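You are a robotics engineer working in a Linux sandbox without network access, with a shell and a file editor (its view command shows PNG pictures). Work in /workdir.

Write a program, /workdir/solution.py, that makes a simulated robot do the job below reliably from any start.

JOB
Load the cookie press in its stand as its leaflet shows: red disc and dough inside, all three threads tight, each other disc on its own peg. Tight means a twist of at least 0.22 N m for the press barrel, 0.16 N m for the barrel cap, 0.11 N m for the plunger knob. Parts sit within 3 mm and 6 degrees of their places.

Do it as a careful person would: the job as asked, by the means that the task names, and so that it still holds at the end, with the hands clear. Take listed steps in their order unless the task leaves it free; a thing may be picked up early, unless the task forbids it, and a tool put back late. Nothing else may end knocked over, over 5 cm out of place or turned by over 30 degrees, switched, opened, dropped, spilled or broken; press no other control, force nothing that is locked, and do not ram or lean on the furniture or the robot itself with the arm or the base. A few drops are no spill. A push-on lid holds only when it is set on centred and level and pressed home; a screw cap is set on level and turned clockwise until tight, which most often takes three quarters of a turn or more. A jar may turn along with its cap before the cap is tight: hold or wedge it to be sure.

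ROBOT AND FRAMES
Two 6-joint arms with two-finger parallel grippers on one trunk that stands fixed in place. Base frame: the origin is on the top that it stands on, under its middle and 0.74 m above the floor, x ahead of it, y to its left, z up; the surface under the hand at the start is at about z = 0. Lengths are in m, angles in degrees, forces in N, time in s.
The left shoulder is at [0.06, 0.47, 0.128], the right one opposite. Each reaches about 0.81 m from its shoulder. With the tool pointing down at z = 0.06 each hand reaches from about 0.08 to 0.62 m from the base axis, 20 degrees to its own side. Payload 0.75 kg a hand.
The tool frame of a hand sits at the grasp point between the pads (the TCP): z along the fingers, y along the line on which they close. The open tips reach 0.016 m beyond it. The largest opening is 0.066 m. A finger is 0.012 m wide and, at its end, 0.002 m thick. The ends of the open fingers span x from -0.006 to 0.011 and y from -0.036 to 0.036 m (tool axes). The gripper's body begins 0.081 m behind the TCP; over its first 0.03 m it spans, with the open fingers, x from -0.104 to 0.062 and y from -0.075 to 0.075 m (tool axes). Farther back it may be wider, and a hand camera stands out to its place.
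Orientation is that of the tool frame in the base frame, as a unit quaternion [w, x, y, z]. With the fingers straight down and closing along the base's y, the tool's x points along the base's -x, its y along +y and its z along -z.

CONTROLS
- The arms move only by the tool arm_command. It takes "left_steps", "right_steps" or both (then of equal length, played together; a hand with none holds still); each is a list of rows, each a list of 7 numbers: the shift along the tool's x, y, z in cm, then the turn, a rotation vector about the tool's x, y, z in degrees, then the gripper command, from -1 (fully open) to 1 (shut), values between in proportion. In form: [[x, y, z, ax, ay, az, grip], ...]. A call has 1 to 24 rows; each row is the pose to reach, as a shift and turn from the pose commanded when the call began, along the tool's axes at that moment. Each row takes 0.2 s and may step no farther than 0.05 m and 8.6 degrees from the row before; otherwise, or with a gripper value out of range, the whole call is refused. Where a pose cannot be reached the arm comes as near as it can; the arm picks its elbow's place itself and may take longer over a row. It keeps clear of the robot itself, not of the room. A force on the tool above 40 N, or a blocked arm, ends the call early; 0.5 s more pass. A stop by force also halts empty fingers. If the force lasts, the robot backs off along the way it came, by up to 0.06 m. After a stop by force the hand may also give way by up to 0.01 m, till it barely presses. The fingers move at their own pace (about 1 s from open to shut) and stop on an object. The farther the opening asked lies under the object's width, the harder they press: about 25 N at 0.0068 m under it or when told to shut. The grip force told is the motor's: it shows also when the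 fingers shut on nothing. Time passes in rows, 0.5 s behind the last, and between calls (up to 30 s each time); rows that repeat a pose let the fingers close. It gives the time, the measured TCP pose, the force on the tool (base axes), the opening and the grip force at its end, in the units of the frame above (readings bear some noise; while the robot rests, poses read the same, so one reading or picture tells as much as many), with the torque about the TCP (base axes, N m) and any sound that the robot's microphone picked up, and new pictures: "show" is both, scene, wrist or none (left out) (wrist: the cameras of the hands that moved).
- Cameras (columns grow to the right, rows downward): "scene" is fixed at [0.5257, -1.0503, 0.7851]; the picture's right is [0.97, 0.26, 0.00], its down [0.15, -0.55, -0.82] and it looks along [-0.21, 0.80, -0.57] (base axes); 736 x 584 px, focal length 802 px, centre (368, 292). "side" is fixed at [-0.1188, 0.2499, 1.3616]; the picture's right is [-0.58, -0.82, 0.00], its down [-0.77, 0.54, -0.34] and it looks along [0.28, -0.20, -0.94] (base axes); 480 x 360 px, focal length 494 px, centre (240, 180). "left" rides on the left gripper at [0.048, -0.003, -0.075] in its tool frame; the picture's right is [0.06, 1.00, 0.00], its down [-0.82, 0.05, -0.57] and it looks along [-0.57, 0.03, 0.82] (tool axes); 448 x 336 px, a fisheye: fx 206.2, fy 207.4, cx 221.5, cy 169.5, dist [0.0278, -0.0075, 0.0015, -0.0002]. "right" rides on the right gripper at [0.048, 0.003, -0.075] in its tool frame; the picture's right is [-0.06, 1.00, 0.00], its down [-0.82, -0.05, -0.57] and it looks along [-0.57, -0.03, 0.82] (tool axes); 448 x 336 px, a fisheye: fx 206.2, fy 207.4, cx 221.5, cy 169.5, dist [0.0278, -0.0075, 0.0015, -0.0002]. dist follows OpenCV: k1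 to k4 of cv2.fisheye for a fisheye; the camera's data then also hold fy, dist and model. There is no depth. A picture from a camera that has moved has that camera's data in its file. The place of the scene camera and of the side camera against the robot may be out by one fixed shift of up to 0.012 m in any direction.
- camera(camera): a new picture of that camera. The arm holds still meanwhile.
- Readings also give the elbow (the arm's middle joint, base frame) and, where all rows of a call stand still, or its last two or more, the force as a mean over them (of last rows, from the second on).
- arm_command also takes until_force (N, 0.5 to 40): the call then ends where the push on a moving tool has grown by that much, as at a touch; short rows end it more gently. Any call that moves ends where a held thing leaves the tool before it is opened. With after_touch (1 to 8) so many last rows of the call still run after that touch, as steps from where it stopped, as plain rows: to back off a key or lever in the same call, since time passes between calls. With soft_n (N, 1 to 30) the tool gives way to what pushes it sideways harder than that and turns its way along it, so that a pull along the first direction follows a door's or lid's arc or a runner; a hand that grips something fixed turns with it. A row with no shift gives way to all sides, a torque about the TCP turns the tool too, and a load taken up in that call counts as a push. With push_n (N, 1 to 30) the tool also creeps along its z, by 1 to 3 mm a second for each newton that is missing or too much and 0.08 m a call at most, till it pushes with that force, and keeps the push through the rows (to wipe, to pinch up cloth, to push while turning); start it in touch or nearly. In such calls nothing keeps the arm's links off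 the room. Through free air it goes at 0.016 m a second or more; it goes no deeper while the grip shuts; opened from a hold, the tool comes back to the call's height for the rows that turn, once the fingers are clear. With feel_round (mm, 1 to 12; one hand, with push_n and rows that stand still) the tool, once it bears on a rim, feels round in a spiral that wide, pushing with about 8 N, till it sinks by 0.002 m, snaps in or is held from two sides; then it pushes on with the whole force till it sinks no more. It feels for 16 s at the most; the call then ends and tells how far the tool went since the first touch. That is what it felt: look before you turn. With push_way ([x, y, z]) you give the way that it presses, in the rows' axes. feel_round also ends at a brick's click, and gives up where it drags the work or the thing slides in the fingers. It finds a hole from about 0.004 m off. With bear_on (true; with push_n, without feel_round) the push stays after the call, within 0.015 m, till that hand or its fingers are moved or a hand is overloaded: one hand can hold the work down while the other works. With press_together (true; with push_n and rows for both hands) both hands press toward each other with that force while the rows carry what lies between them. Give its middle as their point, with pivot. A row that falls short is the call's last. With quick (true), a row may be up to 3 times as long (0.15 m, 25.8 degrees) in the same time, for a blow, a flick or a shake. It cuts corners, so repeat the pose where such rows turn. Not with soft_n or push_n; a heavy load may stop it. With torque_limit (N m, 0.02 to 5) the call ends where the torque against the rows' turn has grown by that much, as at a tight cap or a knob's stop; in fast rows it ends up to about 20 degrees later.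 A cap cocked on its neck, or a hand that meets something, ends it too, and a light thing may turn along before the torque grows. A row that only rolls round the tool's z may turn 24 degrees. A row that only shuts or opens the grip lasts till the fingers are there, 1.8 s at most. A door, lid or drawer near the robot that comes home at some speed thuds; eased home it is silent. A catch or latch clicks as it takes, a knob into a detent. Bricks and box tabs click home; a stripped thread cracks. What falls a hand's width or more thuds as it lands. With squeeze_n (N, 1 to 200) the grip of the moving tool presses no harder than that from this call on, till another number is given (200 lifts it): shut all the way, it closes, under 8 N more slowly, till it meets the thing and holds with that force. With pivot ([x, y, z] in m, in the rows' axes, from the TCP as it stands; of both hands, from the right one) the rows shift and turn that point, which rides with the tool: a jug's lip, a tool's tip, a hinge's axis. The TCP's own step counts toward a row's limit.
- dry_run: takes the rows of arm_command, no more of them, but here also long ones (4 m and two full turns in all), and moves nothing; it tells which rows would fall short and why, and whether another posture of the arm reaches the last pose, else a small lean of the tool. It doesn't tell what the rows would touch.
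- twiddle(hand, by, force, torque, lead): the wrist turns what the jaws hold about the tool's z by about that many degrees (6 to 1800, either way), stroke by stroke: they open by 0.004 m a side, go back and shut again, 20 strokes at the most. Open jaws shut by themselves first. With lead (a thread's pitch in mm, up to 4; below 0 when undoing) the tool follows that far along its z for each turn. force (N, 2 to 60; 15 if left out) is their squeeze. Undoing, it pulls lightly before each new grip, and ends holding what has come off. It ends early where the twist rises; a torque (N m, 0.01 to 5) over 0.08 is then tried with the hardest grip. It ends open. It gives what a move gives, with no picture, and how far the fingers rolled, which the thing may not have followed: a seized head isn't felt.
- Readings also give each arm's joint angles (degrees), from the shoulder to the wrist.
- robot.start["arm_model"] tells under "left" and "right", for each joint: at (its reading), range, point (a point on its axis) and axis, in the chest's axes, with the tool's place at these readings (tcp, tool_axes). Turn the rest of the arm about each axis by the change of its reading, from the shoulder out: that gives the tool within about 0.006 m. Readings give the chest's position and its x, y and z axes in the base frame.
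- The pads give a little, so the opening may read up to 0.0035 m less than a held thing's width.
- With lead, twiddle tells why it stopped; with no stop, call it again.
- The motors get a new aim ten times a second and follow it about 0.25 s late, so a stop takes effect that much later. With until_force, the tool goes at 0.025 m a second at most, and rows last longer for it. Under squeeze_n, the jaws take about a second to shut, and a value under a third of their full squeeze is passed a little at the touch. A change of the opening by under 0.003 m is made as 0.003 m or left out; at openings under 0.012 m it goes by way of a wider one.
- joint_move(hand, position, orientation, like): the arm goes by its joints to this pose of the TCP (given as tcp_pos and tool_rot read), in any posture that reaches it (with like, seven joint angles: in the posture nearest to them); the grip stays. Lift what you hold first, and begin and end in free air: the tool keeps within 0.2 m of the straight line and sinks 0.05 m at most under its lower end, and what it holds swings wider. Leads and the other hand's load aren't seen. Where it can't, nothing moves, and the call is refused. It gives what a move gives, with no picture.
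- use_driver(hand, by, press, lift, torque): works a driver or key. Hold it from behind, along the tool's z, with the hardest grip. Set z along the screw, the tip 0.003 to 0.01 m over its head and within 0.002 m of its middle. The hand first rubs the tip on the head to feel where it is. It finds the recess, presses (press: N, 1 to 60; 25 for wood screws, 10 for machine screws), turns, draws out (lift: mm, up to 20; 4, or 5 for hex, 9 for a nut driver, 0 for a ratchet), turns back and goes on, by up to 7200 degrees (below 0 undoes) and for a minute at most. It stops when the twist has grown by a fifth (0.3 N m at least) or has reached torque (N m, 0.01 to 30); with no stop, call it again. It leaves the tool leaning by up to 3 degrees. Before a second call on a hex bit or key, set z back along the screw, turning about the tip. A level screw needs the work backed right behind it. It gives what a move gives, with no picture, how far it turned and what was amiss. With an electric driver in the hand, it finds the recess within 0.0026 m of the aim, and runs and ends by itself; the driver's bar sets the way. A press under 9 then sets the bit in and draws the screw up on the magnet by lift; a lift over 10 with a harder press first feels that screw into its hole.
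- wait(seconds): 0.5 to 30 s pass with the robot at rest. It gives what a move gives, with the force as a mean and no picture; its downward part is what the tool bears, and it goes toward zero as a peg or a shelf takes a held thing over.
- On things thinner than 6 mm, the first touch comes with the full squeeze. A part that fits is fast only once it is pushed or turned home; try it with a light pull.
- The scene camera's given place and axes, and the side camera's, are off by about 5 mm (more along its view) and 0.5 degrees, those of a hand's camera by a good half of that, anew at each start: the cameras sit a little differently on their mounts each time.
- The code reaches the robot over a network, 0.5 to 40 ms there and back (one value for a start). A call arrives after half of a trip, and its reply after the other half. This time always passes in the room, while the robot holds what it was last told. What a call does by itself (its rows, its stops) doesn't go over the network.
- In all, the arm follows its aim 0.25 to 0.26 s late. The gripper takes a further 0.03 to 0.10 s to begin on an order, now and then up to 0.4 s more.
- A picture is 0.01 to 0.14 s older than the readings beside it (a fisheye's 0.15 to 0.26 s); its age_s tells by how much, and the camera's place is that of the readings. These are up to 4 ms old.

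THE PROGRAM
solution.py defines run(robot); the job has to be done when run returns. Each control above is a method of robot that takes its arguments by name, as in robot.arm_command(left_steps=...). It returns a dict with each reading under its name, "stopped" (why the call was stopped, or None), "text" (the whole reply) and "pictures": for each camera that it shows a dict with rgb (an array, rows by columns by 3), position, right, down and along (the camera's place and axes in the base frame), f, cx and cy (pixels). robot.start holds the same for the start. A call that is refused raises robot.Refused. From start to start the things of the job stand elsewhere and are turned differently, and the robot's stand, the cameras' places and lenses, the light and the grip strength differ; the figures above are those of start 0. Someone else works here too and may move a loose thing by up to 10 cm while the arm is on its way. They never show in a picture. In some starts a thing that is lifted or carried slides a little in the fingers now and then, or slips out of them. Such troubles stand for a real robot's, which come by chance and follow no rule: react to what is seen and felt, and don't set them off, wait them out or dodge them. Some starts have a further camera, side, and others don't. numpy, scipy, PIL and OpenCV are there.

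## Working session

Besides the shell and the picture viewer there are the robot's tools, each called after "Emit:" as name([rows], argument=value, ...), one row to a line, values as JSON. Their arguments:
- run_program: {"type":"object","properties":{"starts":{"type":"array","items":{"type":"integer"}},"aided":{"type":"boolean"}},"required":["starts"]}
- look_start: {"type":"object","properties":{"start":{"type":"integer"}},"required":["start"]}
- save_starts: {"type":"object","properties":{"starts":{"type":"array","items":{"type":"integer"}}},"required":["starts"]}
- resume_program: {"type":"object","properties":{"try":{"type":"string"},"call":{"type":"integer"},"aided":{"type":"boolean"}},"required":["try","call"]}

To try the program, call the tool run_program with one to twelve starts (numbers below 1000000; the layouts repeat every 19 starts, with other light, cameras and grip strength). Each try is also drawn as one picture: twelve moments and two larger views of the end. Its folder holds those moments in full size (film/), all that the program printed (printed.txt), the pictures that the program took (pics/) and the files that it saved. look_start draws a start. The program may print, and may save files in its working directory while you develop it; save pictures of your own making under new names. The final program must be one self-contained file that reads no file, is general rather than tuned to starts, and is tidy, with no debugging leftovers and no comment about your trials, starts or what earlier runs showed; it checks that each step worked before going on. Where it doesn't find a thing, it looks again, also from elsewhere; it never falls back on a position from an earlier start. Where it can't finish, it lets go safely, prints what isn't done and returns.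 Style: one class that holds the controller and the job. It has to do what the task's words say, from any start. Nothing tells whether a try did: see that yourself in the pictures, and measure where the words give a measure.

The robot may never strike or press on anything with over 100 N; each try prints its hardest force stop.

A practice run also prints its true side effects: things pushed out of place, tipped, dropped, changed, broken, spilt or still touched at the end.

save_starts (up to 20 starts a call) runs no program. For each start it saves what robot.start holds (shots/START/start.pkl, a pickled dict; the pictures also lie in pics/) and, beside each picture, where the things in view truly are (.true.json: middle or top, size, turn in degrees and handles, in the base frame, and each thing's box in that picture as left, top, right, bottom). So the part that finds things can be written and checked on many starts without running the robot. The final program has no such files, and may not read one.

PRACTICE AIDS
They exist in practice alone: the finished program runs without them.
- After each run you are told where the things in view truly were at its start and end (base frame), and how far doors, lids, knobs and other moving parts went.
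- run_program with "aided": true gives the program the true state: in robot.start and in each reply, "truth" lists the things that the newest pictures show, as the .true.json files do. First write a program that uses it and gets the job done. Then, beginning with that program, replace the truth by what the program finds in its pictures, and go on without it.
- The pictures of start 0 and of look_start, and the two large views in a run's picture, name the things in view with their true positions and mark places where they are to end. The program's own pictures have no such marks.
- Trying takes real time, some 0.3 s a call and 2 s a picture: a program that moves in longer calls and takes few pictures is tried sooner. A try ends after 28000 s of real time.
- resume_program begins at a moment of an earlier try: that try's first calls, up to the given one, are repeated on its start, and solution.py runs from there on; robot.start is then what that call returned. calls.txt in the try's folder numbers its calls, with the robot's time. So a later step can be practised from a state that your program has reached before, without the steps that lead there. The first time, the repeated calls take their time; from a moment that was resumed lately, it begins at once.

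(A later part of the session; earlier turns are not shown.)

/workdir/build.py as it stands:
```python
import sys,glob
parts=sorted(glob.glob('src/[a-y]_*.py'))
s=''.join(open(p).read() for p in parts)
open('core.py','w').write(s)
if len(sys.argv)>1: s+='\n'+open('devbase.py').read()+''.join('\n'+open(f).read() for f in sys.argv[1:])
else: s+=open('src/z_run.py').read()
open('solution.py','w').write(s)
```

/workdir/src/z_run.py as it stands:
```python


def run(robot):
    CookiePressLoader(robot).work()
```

Emit:
run_program(starts=[195,197,194,202], aided=true)

```text
start 195: the program ran to its end; ended at 482 s after 398 calls; force stops 0; side effects: none; picture: runs/116_start195/film.png
truly, at the start (base frame, m): press stand middle [0.297, -0.053, 0.028], turned -95.0 degrees; nose ring middle [0.449, 0.263, 0.01], turned -160.0 degrees; blue disc middle [0.212, -0.289, 0.016], turned -89.0 degrees; red disc middle [0.286, -0.287, 0.016], turned -89.0 degrees; green disc middle [0.36, -0.286, 0.016], turned -89.0 degrees; yellow disc middle [0.434, -0.284, 0.016], turned -89.0 degrees; chilled dough log middle [0.232, 0.307, 0.034], turned -70.0 degrees; press plunger middle [0.367, 0.381, 0.045], turned -3.0 degrees; press barrel middle [0.127, 0.042, 0.026], turned -98.0 degrees; barrel cap middle [0.438, -0.09, 0.009], turned -146.0 degrees; plunger knob middle [0.428, 0.092, 0.016], turned 14.0 degrees; press leaflet middle [0.612, 0.063, 0.133], turned -89.0 degrees; ribbed drainer middle [0.323, -0.287, 0.007], turned -89.0 degrees; white saucer middle [0.232, 0.307, 0.007], turned -70.0 degrees; sugar bee middle [0.305, -0.53, 0.038], turned 0.0 degrees; cake pillar middle [0.357, -0.53, 0.05], turned -90.0 degrees
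truly, at the end (base frame, m): press stand middle [0.299, -0.057, 0.028], turned -95.0 degrees; nose ring middle [0.305, 0.011, 0.032], turned 165.0 degrees; blue disc middle [0.212, -0.289, 0.016], turned -89.0 degrees; red disc middle [0.306, 0.01, 0.028], turned -64.0 degrees; green disc middle [0.36, -0.286, 0.016], turned -89.0 degrees; yellow disc middle [0.434, -0.284, 0.016], turned -89.0 degrees; chilled dough log middle [0.232, 0.307, 0.034], turned -70.0 degrees; press plunger middle [0.367, 0.381, 0.045], turned -3.0 degrees; press barrel middle [0.305, 0.011, 0.081], turned -78.0 degrees; barrel cap middle [0.438, -0.09, 0.009], turned -146.0 degrees; plunger knob middle [0.428, 0.092, 0.016], turned 14.0 degrees; sugar bee middle [0.253, -0.53, 0.038], turned 0.0 degrees; sugar bee middle [0.305, -0.53, 0.038], turned 0.0 degrees; cake pillar middle [0.357, -0.53, 0.05], turned -90.0 degrees; sugar bee middle [0.253, -0.585, 0.038], turned 0.0 degrees; sugar bee middle [0.305, -0.585, 0.038], turned 0.0 degrees
Not done: put the dough part, put the plunger part, put the cap part, screw the cap part, put the knob part, screw the knob part, put the blue part, p
  TRUTH ring [-0.3  0.1] z22 t0 y165 | red [0.6 1.1] z25 t0 y-64 | barrel [-0.3  0.1] z31 t0 y-78
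real 513 calls 397 t 481.6

start 197: the program ran to its end; ended at 308 s after 254 calls; force stops 0; side effects: none; picture: runs/116_start197/film.png
truly, at the start (base frame, m): press stand middle [0.373, 0.019, 0.028], turned -170.0 degrees; nose ring middle [0.271, 0.182, 0.01], turned -169.0 degrees; blue disc middle [0.236, -0.232, 0.016], turned -84.0 degrees; red disc middle [0.31, -0.224, 0.016], turned -84.0 degrees; green disc middle [0.384, -0.216, 0.016], turned -84.0 degrees; yellow disc middle [0.457, -0.207, 0.016], turned -84.0 degrees; chilled dough log middle [0.249, 0.329, 0.034], turned -88.0 degrees; press plunger middle [0.485, 0.273, 0.045], turned -108.0 degrees; press barrel middle [0.137, -0.009, 0.026], turned -109.0 degrees; barrel cap middle [0.457, 0.16, 0.009], turned 68.0 degrees; plunger knob middle [0.4, -0.107, 0.016], turned -96.0 degrees; ribbed drainer middle [0.347, -0.22, 0.007], turned -84.0 degrees; press leaflet middle [0.618, 0.013, 0.133], turned -89.0 degrees; white saucer middle [0.249, 0.329, 0.007], turned -88.0 degrees; cake pillar middle [0.357, -0.53, 0.05], turned -90.0 degrees; sugar bee middle [0.305, -0.53, 0.038], turned 0.0 degrees
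truly, at the end (base frame, m): press stand middle [0.374, 0.018, 0.028], turned -171.0 degrees; nose ring middle [0.442, 0.028, 0.032], turned -156.0 degrees; blue disc middle [0.236, -0.232, 0.016], turned -84.0 degrees; red disc middle [0.443, 0.029, 0.028], turned 135.0 degrees; green disc middle [0.384, -0.216, 0.016], turned -84.0 degrees; yellow disc middle [0.457, -0.207, 0.016], turned -84.0 degrees; chilled dough log middle [0.249, 0.329, 0.034], turned -88.0 degrees; press plunger middle [0.485, 0.273, 0.045], turned -108.0 degrees; press barrel middle [0.442, 0.028, 0.086], turned 132.0 degrees; barrel cap middle [0.457, 0.16, 0.009], turned 68.0 degrees; plunger knob middle [0.4, -0.107, 0.016], turned -96.0 degrees; sugar bee middle [0.253, -0.53, 0.038], turned 0.0 degrees; sugar bee middle [0.305, -0.53, 0.038], turned 0.0 degrees; cake pillar middle [0.357, -0.53, 0.05], turned -90.0 degrees; sugar bee middle [0.253, -0.585, 0.038], turned 0.0 degrees; sugar bee middle [0.305, -0.585, 0.038], turned 0.0 degrees
Trying again: the red part slipped from the fingers.
Not done: screw the barrel part, put the dough part, put the plunger part, put the cap part, screw the cap part, put the knob part, screw the knob par
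  TRUTH ring [-0.7  0.8] z22 t0 y-156 | red [-1.9 -0.1] z25 t0 y135 | barrel [-0.7  0.8] z36 t0 y132
real 312 calls 254 t 307.5

start 194: the program ran to its end; ended at 491 s after 384 calls; force stops 0; side effects: none; picture: runs/116_start194/film.png
truly, at the start (base frame, m): press stand middle [0.31, 0.03, 0.028], turned -90.0 degrees; nose ring middle [0.139, 0.027, 0.01], turned -38.0 degrees; blue disc middle [0.225, -0.264, 0.016], turned -82.0 degrees; red disc middle [0.299, -0.254, 0.016], turned -82.0 degrees; green disc middle [0.372, -0.244, 0.016], turned -82.0 degrees; yellow disc middle [0.445, -0.235, 0.016], turned -82.0 degrees; chilled dough log middle [0.298, 0.379, 0.034], turned -55.0 degrees; press plunger middle [0.428, -0.031, 0.045], turned 177.0 degrees; press barrel middle [0.465, 0.359, 0.026], turned 113.0 degrees; barrel cap middle [0.292, 0.252, 0.009], turned 76.0 degrees; plunger knob middle [0.108, 0.221, 0.016], turned -19.0 degrees; white saucer middle [0.298, 0.379, 0.007], turned -55.0 degrees; ribbed drainer middle [0.335, -0.249, 0.007], turned -82.0 degrees; press leaflet middle [0.604, 0.065, 0.133], turned -87.0 degrees
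truly, at the end (base frame, m): press stand middle [0.309, 0.03, 0.028], turned -90.0 degrees; nose ring middle [0.14, 0.027, 0.01], turned -38.0 degrees; blue disc middle [0.225, -0.264, 0.016], turned -82.0 degrees; red disc middle [0.299, -0.254, 0.016], turned -82.0 degrees; green disc middle [0.372, -0.244, 0.016], turned -82.0 degrees; yellow disc middle [0.445, -0.235, 0.016], turned -82.0 degrees; chilled dough log middle [0.298, 0.379, 0.034], turned -55.0 degrees; press plunger middle [0.437, -0.033, 0.045], turned 179.0 degrees; press barrel middle [0.156, -0.093, 0.026], turned -180.0 degrees; barrel cap middle [0.292, 0.252, 0.009], turned 76.0 degrees; plunger knob middle [0.108, 0.221, 0.016], turned -19.0 degrees; sugar bee middle [0.253, -0.48, 0.038], turned 0.0 degrees; sugar bee middle [0.305, -0.48, 0.038], turned 0.0 degrees; cake pillar middle [0.357, -0.48, 0.05], turned -90.0 degrees; sugar bee middle [0.253, -0.535, 0.038], turned 0.0 degrees; sugar bee middle [0.305, -0.535, 0.038], turned 0.0 degrees
Trying lay stand
Trying OK stand
Trying lay mast
Trying OK mast
Trying lay end
Trying FAILED end Trouble('the barrel part slipped from the fingers')
Traceback (most recent call last):
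Not done: put the ring part, put the red part, put the barrel part, screw the barrel part, put the dough part, put the plunger part, put the cap part,
  TRUTH 
real 436 calls 382 t 491.1

start 202: the program ran to its end; ended at 465 s after 370 calls; force stops 0; side effects: none; picture: runs/116_start202/film.png
truly, at the start (base frame, m): press stand middle [0.254, -0.075, 0.028], turned 151.0 degrees; nose ring middle [0.208, 0.136, 0.01], turned 82.0 degrees; blue disc middle [0.192, -0.282, 0.016], turned -92.0 degrees; red disc middle [0.266, -0.284, 0.016], turned -92.0 degrees; green disc middle [0.34, -0.287, 0.016], turned -92.0 degrees; yellow disc middle [0.414, -0.289, 0.016], turned -92.0 degrees; chilled dough log middle [0.331, 0.341, 0.034], turned -61.0 degrees; press plunger middle [0.469, -0.084, 0.045], turned 41.0 degrees; press barrel middle [0.433, 0.135, 0.026], turned -3.0 degrees; barrel cap middle [0.295, 0.17, 0.009], turned 104.0 degrees; plunger knob middle [0.459, 0.299, 0.016], turned 31.0 degrees; ribbed drainer middle [0.303, -0.285, 0.007], turned -92.0 degrees; white saucer middle [0.331, 0.341, 0.007], turned -61.0 degrees; press leaflet middle [0.634, 0.02, 0.133], turned -90.0 degrees; cake pillar middle [0.357, -0.53, 0.05], turned -90.0 degrees; sugar bee middle [0.305, -0.53, 0.038], turned 0.0 degrees
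truly, at the end (base frame, m): press stand middle [0.254, -0.075, 0.028], turned 151.0 degrees; nose ring middle [0.208, 0.136, 0.01], turned 82.0 degrees; blue disc middle [0.192, -0.282, 0.016], turned -92.0 degrees; red disc middle [0.266, -0.284, 0.016], turned -92.0 degrees; green disc middle [0.34, -0.287, 0.016], turned -92.0 degrees; yellow disc middle [0.414, -0.289, 0.016], turned -92.0 degrees; chilled dough log middle [0.331, 0.341, 0.034], turned -61.0 degrees; press plunger middle [0.469, -0.084, 0.045], turned 41.0 degrees; press barrel middle [0.4, 0.0, 0.026], turned 133.0 degrees; barrel cap middle [0.295, 0.17, 0.009], turned 104.0 degrees; plunger knob middle [0.461, 0.3, 0.016], turned 23.0 degrees; sugar bee middle [0.253, -0.53, 0.038], turned 0.0 degrees; sugar bee middle [0.305, -0.53, 0.038], turned 0.0 degrees; cake pillar middle [0.357, -0.53, 0.05], turned -90.0 degrees; white saucer middle [0.331, 0.341, 0.007], turned -61.0 degrees; sugar bee middle [0.253, -0.585, 0.038], turned 0.0 degrees
Trying lay stand
Trying FAILED stand Trouble('the barrel part slipped from the fingers')
Traceback (most recent call last):
Trying lay mast
Trying OK mast
Trying lay end
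Trying FAILED end Trouble('the barrel part slipped from the fingers')
Traceback (most recent call last):
Not done: put the ring part, put the red part, put the barrel part, screw the barrel part, put the dough part, put the plunger part, put the cap part,
  TRUTH 
real 421 calls 369 t 464.5
```

```bash
cd /workdir && for s in 194 202; do echo == $s; cut -c1-190 runs/116_start$s/log.txt | grep -v "^    \|~~~"; done
```

```text
== 194
 survey ring:3 red:4 barrel:2 dough:2 plunger:4 cap:3 knob:2 blue:7 green:4 yellow:5
Trying lay stand
 plan barrel 0.56 left height 0.065
   [125] sight barrel 1.00/84 1.00/84 err [1.  1.  0.8] tilt 90.0
   [128] sight barrel 1.00/80 1.00/80 err [1.4 1.1 1.1] tilt 90.0
   sink miss 0.5 roll 0.0 gap 0.066 F [0.1, -0.2, 1.0]
   [135] grasp barrel True gap 51.7
   [137] held barrel 1.00/80 0.99/72 change [ 0.1 -0.6 -0. ] 0.4 err [2.  0.8 1. ] foot 100.2 tilt 90.3 90 F [0.6, -0.4, -1.6]
REFUSED joint_move it found no way there; nothing moved {'position': [0.406, 0.031, 0.177], 'like': [45.063, 49.553, 0.0, 23.41, 19.839, 105.596, 140.325]}
   sink miss 2.4 roll 0.26 gap 0.0517 F [0.6, 0.4, 7.4]
   [162] INSPECT barrel True 0.98 views 3 guess err [ 7.4  2.7 -2.5] err [ 3.5  0.1 -0.1] tilt 93 87
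  TRUTH barrel [88. 91.] z-4 t87 y22
 plan barrel 6.44 left height 0.065
   [170] sight barrel 1.00/88 1.00/88 err [ 3.  -0.3  0.4] tilt 93.3
   [174] sight barrel 1.00/84 1.00/84 err [ 3.1 -0.3  0.3] tilt 93.3
   sink miss 0.9 roll 0.26 gap 0.0656 F [1.2, -0.3, 1.7]
   [179] grasp barrel True gap 51.3
Trying OK stand
   [181] held barrel 1.00/84 0.97/72 change [ 0.   1.3 -0.4] 0.7 err [ 3.5 -0.   0.7] foot 109.9 tilt 93.7 87 F [1.0, -0.4, -2.7]
   sink miss 1.3 roll 0.0 gap 0.0513 F [0.4, 0.3, 6.4]
   [189] SET DOWN barrel tilt 90 90 err [11.  -0.   0.5]
Trying lay mast
 plan barrel 0.37 right height 0.065
   [199] sight barrel 1.00/84 1.00/84 err [3.9 0.  0.4] tilt 90.0
   [203] sight barrel 1.00/84 1.00/84 err [ 3.7 -0.1  0.6] tilt 90.0
   [206] sight barrel 1.00/80 1.00/80 err [ 3.9 -0.   0.7] tilt 90.0
   sink miss 0.5 roll 0.0 gap 0.066 F [0.0, -0.4, 0.7]
   [210] grasp barrel True gap 51.7
   [212] held barrel 1.00/80 1.00/71 change [-0.1 -0.5  0.3] 0.5 err [3.6 0.5 0.1] foot 99.4 tilt 90.4 90 F [0.3, 0.5, -2.1]
   sink miss 0.5 roll -0.26 gap 0.0517 F [0.3, 0.8, 2.7]
   [240] INSPECT barrel True 0.98 views 3 guess err [ 3.1 -0.   0.5] err [ 3.  -1.7  0.2] tilt 90 90
  TRUTH barrel [  95. -227.] z-11 t90 y1
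 plan barrel inf
 plan barrel 4.89 right height 0.088
   [250] sight barrel 1.00/84 1.00/84 err [ 3.2 -0.4 -1. ] tilt 89.7
   [253] sight barrel 0.99/80 0.99/80 err [ 3.2 -0.  -0.8] tilt 89.7
   sink miss -0.0 roll 0.0 gap 0.0656 F [0.6, 0.3, 1.6]
   [257] grasp barrel True gap 51.0
   [259] held barrel 0.99/80 0.97/32 change [ 1.5  0.1 -3.7] 0.4 err [ 2.3 -0.4  3.6] foot 103.7 tilt 90.1 90 F [0.3, 1.0, -1.9]
REFUSED joint_move it found no way there; nothing moved {'position': [0.174, 0.024, 0.229], 'like': [79.137, 44.953, 0.0, 19.664, -6.182, 120.518, -10.594]}
   sink miss 4.4 roll -0.0 gap 0.0508 F [0.8, 4.2, 15.6]
   [268] SET DOWN barrel tilt 90 90 err [ 3.  -1.   0.5]
   [284] INSPECT barrel True 0.98 views 3 guess err [3.2 0.3 0.5] err [ 3.5  0.5 -0.3] tilt 90 90
 plan barrel 0.37 right height 0.065
   [290] sight barrel 1.00/84 1.00/84 err [3.6 0.4 0. ] tilt 89.9
   [293] sight barrel 1.00/80 1.00/80 err [ 3.7  0.2 -0.1] tilt 89.9
   sink miss -0.5 roll 0.0 gap 0.066 F [-0.1, 0.9, -0.3]
   [298] grasp barrel True gap 50.8
Trying OK mast
   [300] held barrel 1.00/80 0.99/67 change [ 0.3 -0.6 -0.3] 0.5 err [3.9 0.5 0.8] foot 101.1 tilt 90.4 90 F [0.6, 0.3, -1.7]
   sink miss 1.0 roll 0.0 gap 0.0508 F [0.5, 2.0, 4.3]
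   [306] SET DOWN barrel tilt 90 90 err [ 4.  -1.   0.5]
Trying lay end
 plan barrel inf
 plan barrel 1.34 right height 0.088
   [311] sight barrel 1.00/84 1.00/84 err [ 4.1 -0.2  0.2] tilt 90.0
   [314] sight barrel 1.00/78 1.00/78 err [ 4.  -0.1  0.1] tilt 90.0
   sink miss 0.5 roll 0.0 gap 0.066 F [-1.0, -0.8, 1.3]
   [318] grasp barrel True gap 51.0
   [320] held barrel 1.00/78 0.97/33 change [ 0.7 -0.2 -3.2] 0.3 err [3.1 1.3 2.8] foot 101.6 tilt 89.8 90 F [0.0, 2.4, -2.0]
   sink miss 3.8 roll 0.0 gap 0.051 F [-0.8, 2.2, 10.6]
   [326] SET DOWN barrel tilt 90 90 err [4.  2.  0.5]
   [342] INSPECT barrel True 0.98 views 3 guess err [3.3 0.2 0.5] err [ 3.4  0.4 -0.3] tilt 90 90
 plan barrel 0.37 right height 0.065
   [349] sight barrel 1.00/84 1.00/84 err [3.4 0.4 0.1] tilt 89.9
   [352] sight barrel 1.00/80 1.00/80 err [3.7 0.3 0.2] tilt 89.9
   sink miss -0.5 roll 0.0 gap 0.066 F [0.2, -0.3, 0.6]
   [358 arm_command t=463.1] stopped in row 6 (right hand): the held thing left the tool; the commanded pose is now the measured one
Trying FAILED end Trouble('the barrel part slipped from the fingers')
Traceback (most recent call last):
  File "solution.py", line 2377, in load_press
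  File "solution.py", line 1578, in take
  File "solution.py", line 2291, in grasp
  File "solution.py", line 1602, in grasp
  File "solution.py", line 865, in glide
  File "solution.py", line 834, in follow
  File "solution.py", line 2338, in send
  File "solution.py", line 816, in send
  File "solution.py", line 2189, in note
  File "solution.py", line 793, in note
<run_path>.Trouble: the barrel part slipped from the fingers
   [378] INSPECT barrel True 0.98 views 3 guess err [ 3.1 -0.3  0.5] err [ 3.3 -0.2  0.5] tilt 90 90
Not done: put the ring part, put the red part, put the barrel part, screw the barrel part, put the dough part, put the plunger part, put the cap part, screw the cap part, put the knob part, 
  TRUTH 
== 202
 survey ring:1 red:4 barrel:1 dough:2 plunger:2 cap:2 knob:1 blue:7 green:3 yellow:2
Trying lay stand
 plan barrel 0.81 left height 0.065
   [125] sight barrel 0.03/84 0.07/85 err None tilt None
   [141] INSPECT barrel True 0.98 views 3 guess err [ 1.  -1.   0.5] err [ 1.4 -1.2 -0.8] tilt 90 90
 plan barrel 0.66 left height 0.065
   [146] sight barrel 1.00/84 1.00/84 err [ 1.1 -0.7 -0.1] tilt 89.6
   [149] sight barrel 1.00/80 1.00/80 err [ 1.1 -0.7 -0. ] tilt 89.6
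   sink miss -0.8 roll 0.0 gap 0.0659 F [0.7, -0.4, 0.2]
   [156] grasp barrel True gap 51.0
   [158] held barrel 1.00/80 1.00/72 change [ 0.3 -0.3  0. ] 1.0 err [ 1.3 -0.9  0.3] foot 102.5 tilt 90.3 90 F [0.0, 0.0, -1.8]
   sink miss 2.9 roll 0.26 gap 0.051 F [-0.8, 1.0, 5.3]
   [180] INSPECT barrel True 0.98 views 3 guess err [ 1.5 -0.8  0.5] err [ 1.3 -1.2  0.3] tilt 90 90
  TRUTH barrel [  86.5 -120.1] z-8 t90 y-119
 plan barrel 0.57 left height 0.065
   [188] sight barrel 1.00/88 1.00/88 err [ 1.4 -0.7  0.7] tilt 90.0
   [191] sight barrel 1.00/80 1.00/80 err [ 1.4 -0.7  0.6] tilt 90.0
   sink miss -0.4 roll 0.0 gap 0.0659 F [0.0, -0.3, 0.8]
   [202 arm_command t=245.5] stopped in row 7 (left hand): the held thing left the tool; the commanded pose is now the measured one
Trying FAILED stand Trouble('the barrel part slipped from the fingers')
Traceback (most recent call last):
  File "solution.py", line 2377, in load_press
  File "solution.py", line 1578, in take
  File "solution.py", line 2291, in grasp
  File "solution.py", line 1602, in grasp
  File "solution.py", line 865, in glide
  File "solution.py", line 834, in follow
  File "solution.py", line 2338, in send
  File "solution.py", line 816, in send
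  File "solution.py", line 2189, in note
  File "solution.py", line 793, in note
<run_path>.Trouble: the barrel part slipped from the fingers
   [221] INSPECT barrel True 0.98 views 3 guess err [ 1.  -1.1  0.5] err [ 0.9 -1.2  0.9] tilt 90 90
Trying lay mast
 plan barrel 0.67 left height 0.065
   [227] sight barrel 1.00/88 1.00/88 err [ 0.8 -1.   0.5] tilt 90.2
   [230] sight barrel 1.00/80 1.00/80 err [ 0.7 -1.2  0.7] tilt 90.2
   sink miss 0.8 roll 0.0 gap 0.0659 F [1.3, -0.4, 2.5]
   [234] grasp barrel True gap 51.0
   [236] held barrel 1.00/80 1.00/72 change [ 0.  -0.7  0.7] 0.7 err [ 1.2 -0.5  0. ] foot 101.6 tilt 90.7 90 F [-4.0, 4.4, -1.9]
   sink miss 2.2 roll -0.26 gap 0.051 F [-0.2, -2.3, 5.2]
   [264] INSPECT barrel True 0.98 views 3 guess err [ 1.3 -1.5  0.5] err [ 0.7 -1.3  1.1] tilt 90 90
  TRUTH barrel [250.4  15.4] z-3 t90 y-1
 plan barrel inf
 plan barrel 4.58 left height 0.088
   [273] sight barrel 1.00/82 1.00/82 err [ 0.8 -1.1  2.1] tilt 89.8
   [277] sight barrel 1.00/80 1.00/80 err [ 1.1 -0.8  2. ] tilt 89.8
   sink miss -0.3 roll 0.0 gap 0.0659 F [-0.4, 0.7, 0.8]
   [281] grasp barrel True gap 51.0
   [283] held barrel 1.00/80 1.00/31 change [ 1.9 -0.1 -3.8] 0.1 err [ 1.7 -0.3  5.5] foot 106.4 tilt 89.9 90 F [0.4, -0.8, -2.8]
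   sink miss 5.2 roll -0.0 gap 0.051 F [-1.3, 1.8, 8.7]
   [291] SET DOWN barrel tilt 90 90 err [-1.   3.   0.5]
   [307] INSPECT barrel True 0.98 views 3 guess err [ 0.8 -1.2  0.5] err [ 1.  -1.2 -0.3] tilt 90 90
 plan barrel 0.96 left height 0.065
   [314] sight barrel 1.00/84 1.00/84 err [ 1.1 -1.3  0.5] tilt 90.3
   [317] sight barrel 1.00/80 1.00/80 err [ 1.3 -1.4  0.6] tilt 90.3
   sink miss -0.3 roll -0.0 gap 0.0659 F [1.3, -0.2, 1.6]
   [321] grasp barrel True gap 51.2
Trying OK mast
   [323] held barrel 1.00/80 1.00/72 change [-0.2 -0.4 -0. ] 0.6 err [ 1.8 -0.7  0.3] foot 103.1 tilt 91.0 90 F [-0.8, -1.0, -1.2]
REFUSED joint_move it found no way there; nothing moved {'position': [0.355, 0.013, 0.118], 'like': [62.277, 44.327, 0.0, 43.736, -14.051, 94.842, -73.418]}
   sink miss 2.0 roll 0.0 gap 0.051 F [0.1, -0.6, 11.7]
   [331] SET DOWN barrel tilt 90 90 err [2.  1.  0.5]
Trying lay end
 plan barrel inf
 plan barrel 2.01 left height 0.088
   [338] sight barrel 1.00/84 1.00/84 err [ 1.7 -0.6  0.7] tilt 90.0
   [341] sight barrel 1.00/80 1.00/80 err [ 1.7 -0.8  0.5] tilt 90.0
   sink miss -0.5 roll 0.0 gap 0.0659 F [0.9, -0.2, 0.1]
   [346 arm_command t=437.1] stopped in row 8 (left hand): the held thing left the tool; the commanded pose is now the measured one
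Trying FAILED end Trouble('the barrel part slipped from the fingers')
Traceback (most recent call last):
  File "solution.py", line 2377, in load_press
  File "solution.py", line 1578, in take
  File "solution.py", line 2291, in grasp
  File "solution.py", line 1602, in grasp
  File "solution.py", line 865, in glide
  File "solution.py", line 834, in follow
  File "solution.py", line 2338, in send
  File "solution.py", line 816, in send
  File "solution.py", line 2189, in note
  File "solution.py", line 793, in note
<run_path>.Trouble: the barrel part slipped from the fingers
   [365] INSPECT barrel True 0.98 views 3 guess err [ 0.8 -0.7  0.5] err [ 1.  -0.7  0.1] tilt 90 90
Not done: put the ring part, put the red part, put the barrel part, screw the barrel part, put the dough part, put the plunger part, put the cap part, screw the cap part, put the knob part, 
  TRUTH 
```

```bash
cd /workdir && python3 build.py && wc -l solution.py && awk 'length>130' solution.py; grep -n -i -E "truth|open\(|pickle|start [0-9]|debug" solution.py | head; diff solution_115.py solution.py; cp solution.py solution_117.py; cp -r src src_bak_117
```

```text
2166 solution.py
81a82,83
> # Heights, and leans in degrees, at which the pads take a barrel that is hemmed in by one of its ends.
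> BARREL_ENDS = [grip for lean in (58, 45, -45, -32) for grip in ((0.088, lean), (0.012, lean - 180))]
979c981,982
<             rooms.append(from_box(self.stand, STAND_HALF, STAND_TOP) + excused * (points[..., 2] > STAND_TOP - 0.003))
---
>             above = points[..., 2] - self.stand[2, 3] > STAND_TOP + 0.001
>             rooms.append(from_box(self.stand, STAND_HALF, STAND_TOP) + excused * above)
1374,1377c1377,1383
<     def sight_placed(self, view, name):
<         """Measure a part that is in the stand, and return the middle of its top."""
<         seen = self.sight(view, name, SEATED)
<         if seen is None:
---
>     def sight_placed(self, view, name, glimpse=False):
>         """Measure a part that is in the stand, and return the middle of its top.
> 
>         Where another picture has just shown it there, a `glimpse` will do: from above, the barrel hides its lower band.
>         """
>         seen = self.fit_part(view, name, SEATED)
>         if not (shows(name, seen) or (glimpse and seen.visible > 8 and seen.share > 0.3)):
1379c1385
<         self.places[name][:2, 3] = apply(seen, PARTS[name].height * UP)[:2]
---
>         self.places[name][:2, 3] = apply(seen.pose, PARTS[name].height * UP)[:2]
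1419c1425
<     def stance(self, arm, frame, grasp, rise, ignore, gap=OPENING):
---
>     def stance(self, arm, frame, grasp, rise, ignore, gap=OPENING, may_slant=False):
1423,1424c1429,1430
<         has no reach to spare for a part that slides in the fingers. A pose on the way to which
<         the hand has met something is the last choice.
---
>         has no reach to spare for a part that slides in the fingers. Fingers that close a little
>         aslant, and a pose on the way to which the hand has met something, are the last choices.
1430c1436,1437
<             if abs(tool[2, 1]) > 0.2:
---
>             slant = abs(tool[2, 1])
>             if slant > (0.3 if may_slant else 0.2):
1437c1444
<                     + 6 * max(25 * DEG - np.abs(q[:, 4]).min(), 0) + 6 * max(42 * DEG - q[:, 2].min(), 0))
---
>                     + 6 * max(25 * DEG - np.abs(q[:, 4]).min(), 0) + 6 * max(42 * DEG - q[:, 2].min(), 0) + 4 * (slant > 0.2))
1473a1481
>         grips = [(part.grip, lean) for lean in leans] + BARREL_ENDS * (name == "barrel" and not homeward)
1478,1480c1486,1491
<         for arm, (rank, lean), frame in product(self.arms, enumerate(leans), frames):
<             grasp = grasp_frame(part.grip, lean * DEG)
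<             pick = self.stance(arm, frame, grasp, self.headroom(name, frame) + 0.035, ignore, self.span(name, frame))
---
>         for arm, (rank, (height, lean)), frame in product(self.arms, enumerate(grips), frames):
>             if name in self.tight and height < PARTS["ring"].height:
>                 continue
>             grasp = grasp_frame(height, lean * DEG)
>             rise = self.headroom(name, frame) + 0.035
>             pick = self.stance(arm, frame, grasp, rise, ignore, self.span(name, frame), may_slant=name == "barrel")
1485c1496
<                 best = SimpleNamespace(cost=cost, arm=arm, grasp=grasp, frame=frame, tool=pick.tool)
---
>                 best = SimpleNamespace(cost=cost, arm=arm, height=height, frame=frame, tool=pick.tool)
1551c1562,1563
<         One that has fallen over is first set on its foot again, a quarter turn at a time.
---
>         One that has fallen over is first set on its foot again, a quarter turn at a time, and a
>         barrel that is hemmed in is first laid down in the open.
1567c1579
<                 if not is_tipped(name, plan.frame):
---
>                 if not is_tipped(name, plan.frame) and plan.height == PARTS[name].grip:
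2039c2051
<             axis = self.sight_placed(self.without(self.look(arm), [name] if name != mark else []), mark)
---
>             axis = self.sight_placed(self.without(self.look(arm), [name] if name != mark else []), mark, glimpse=True)
```

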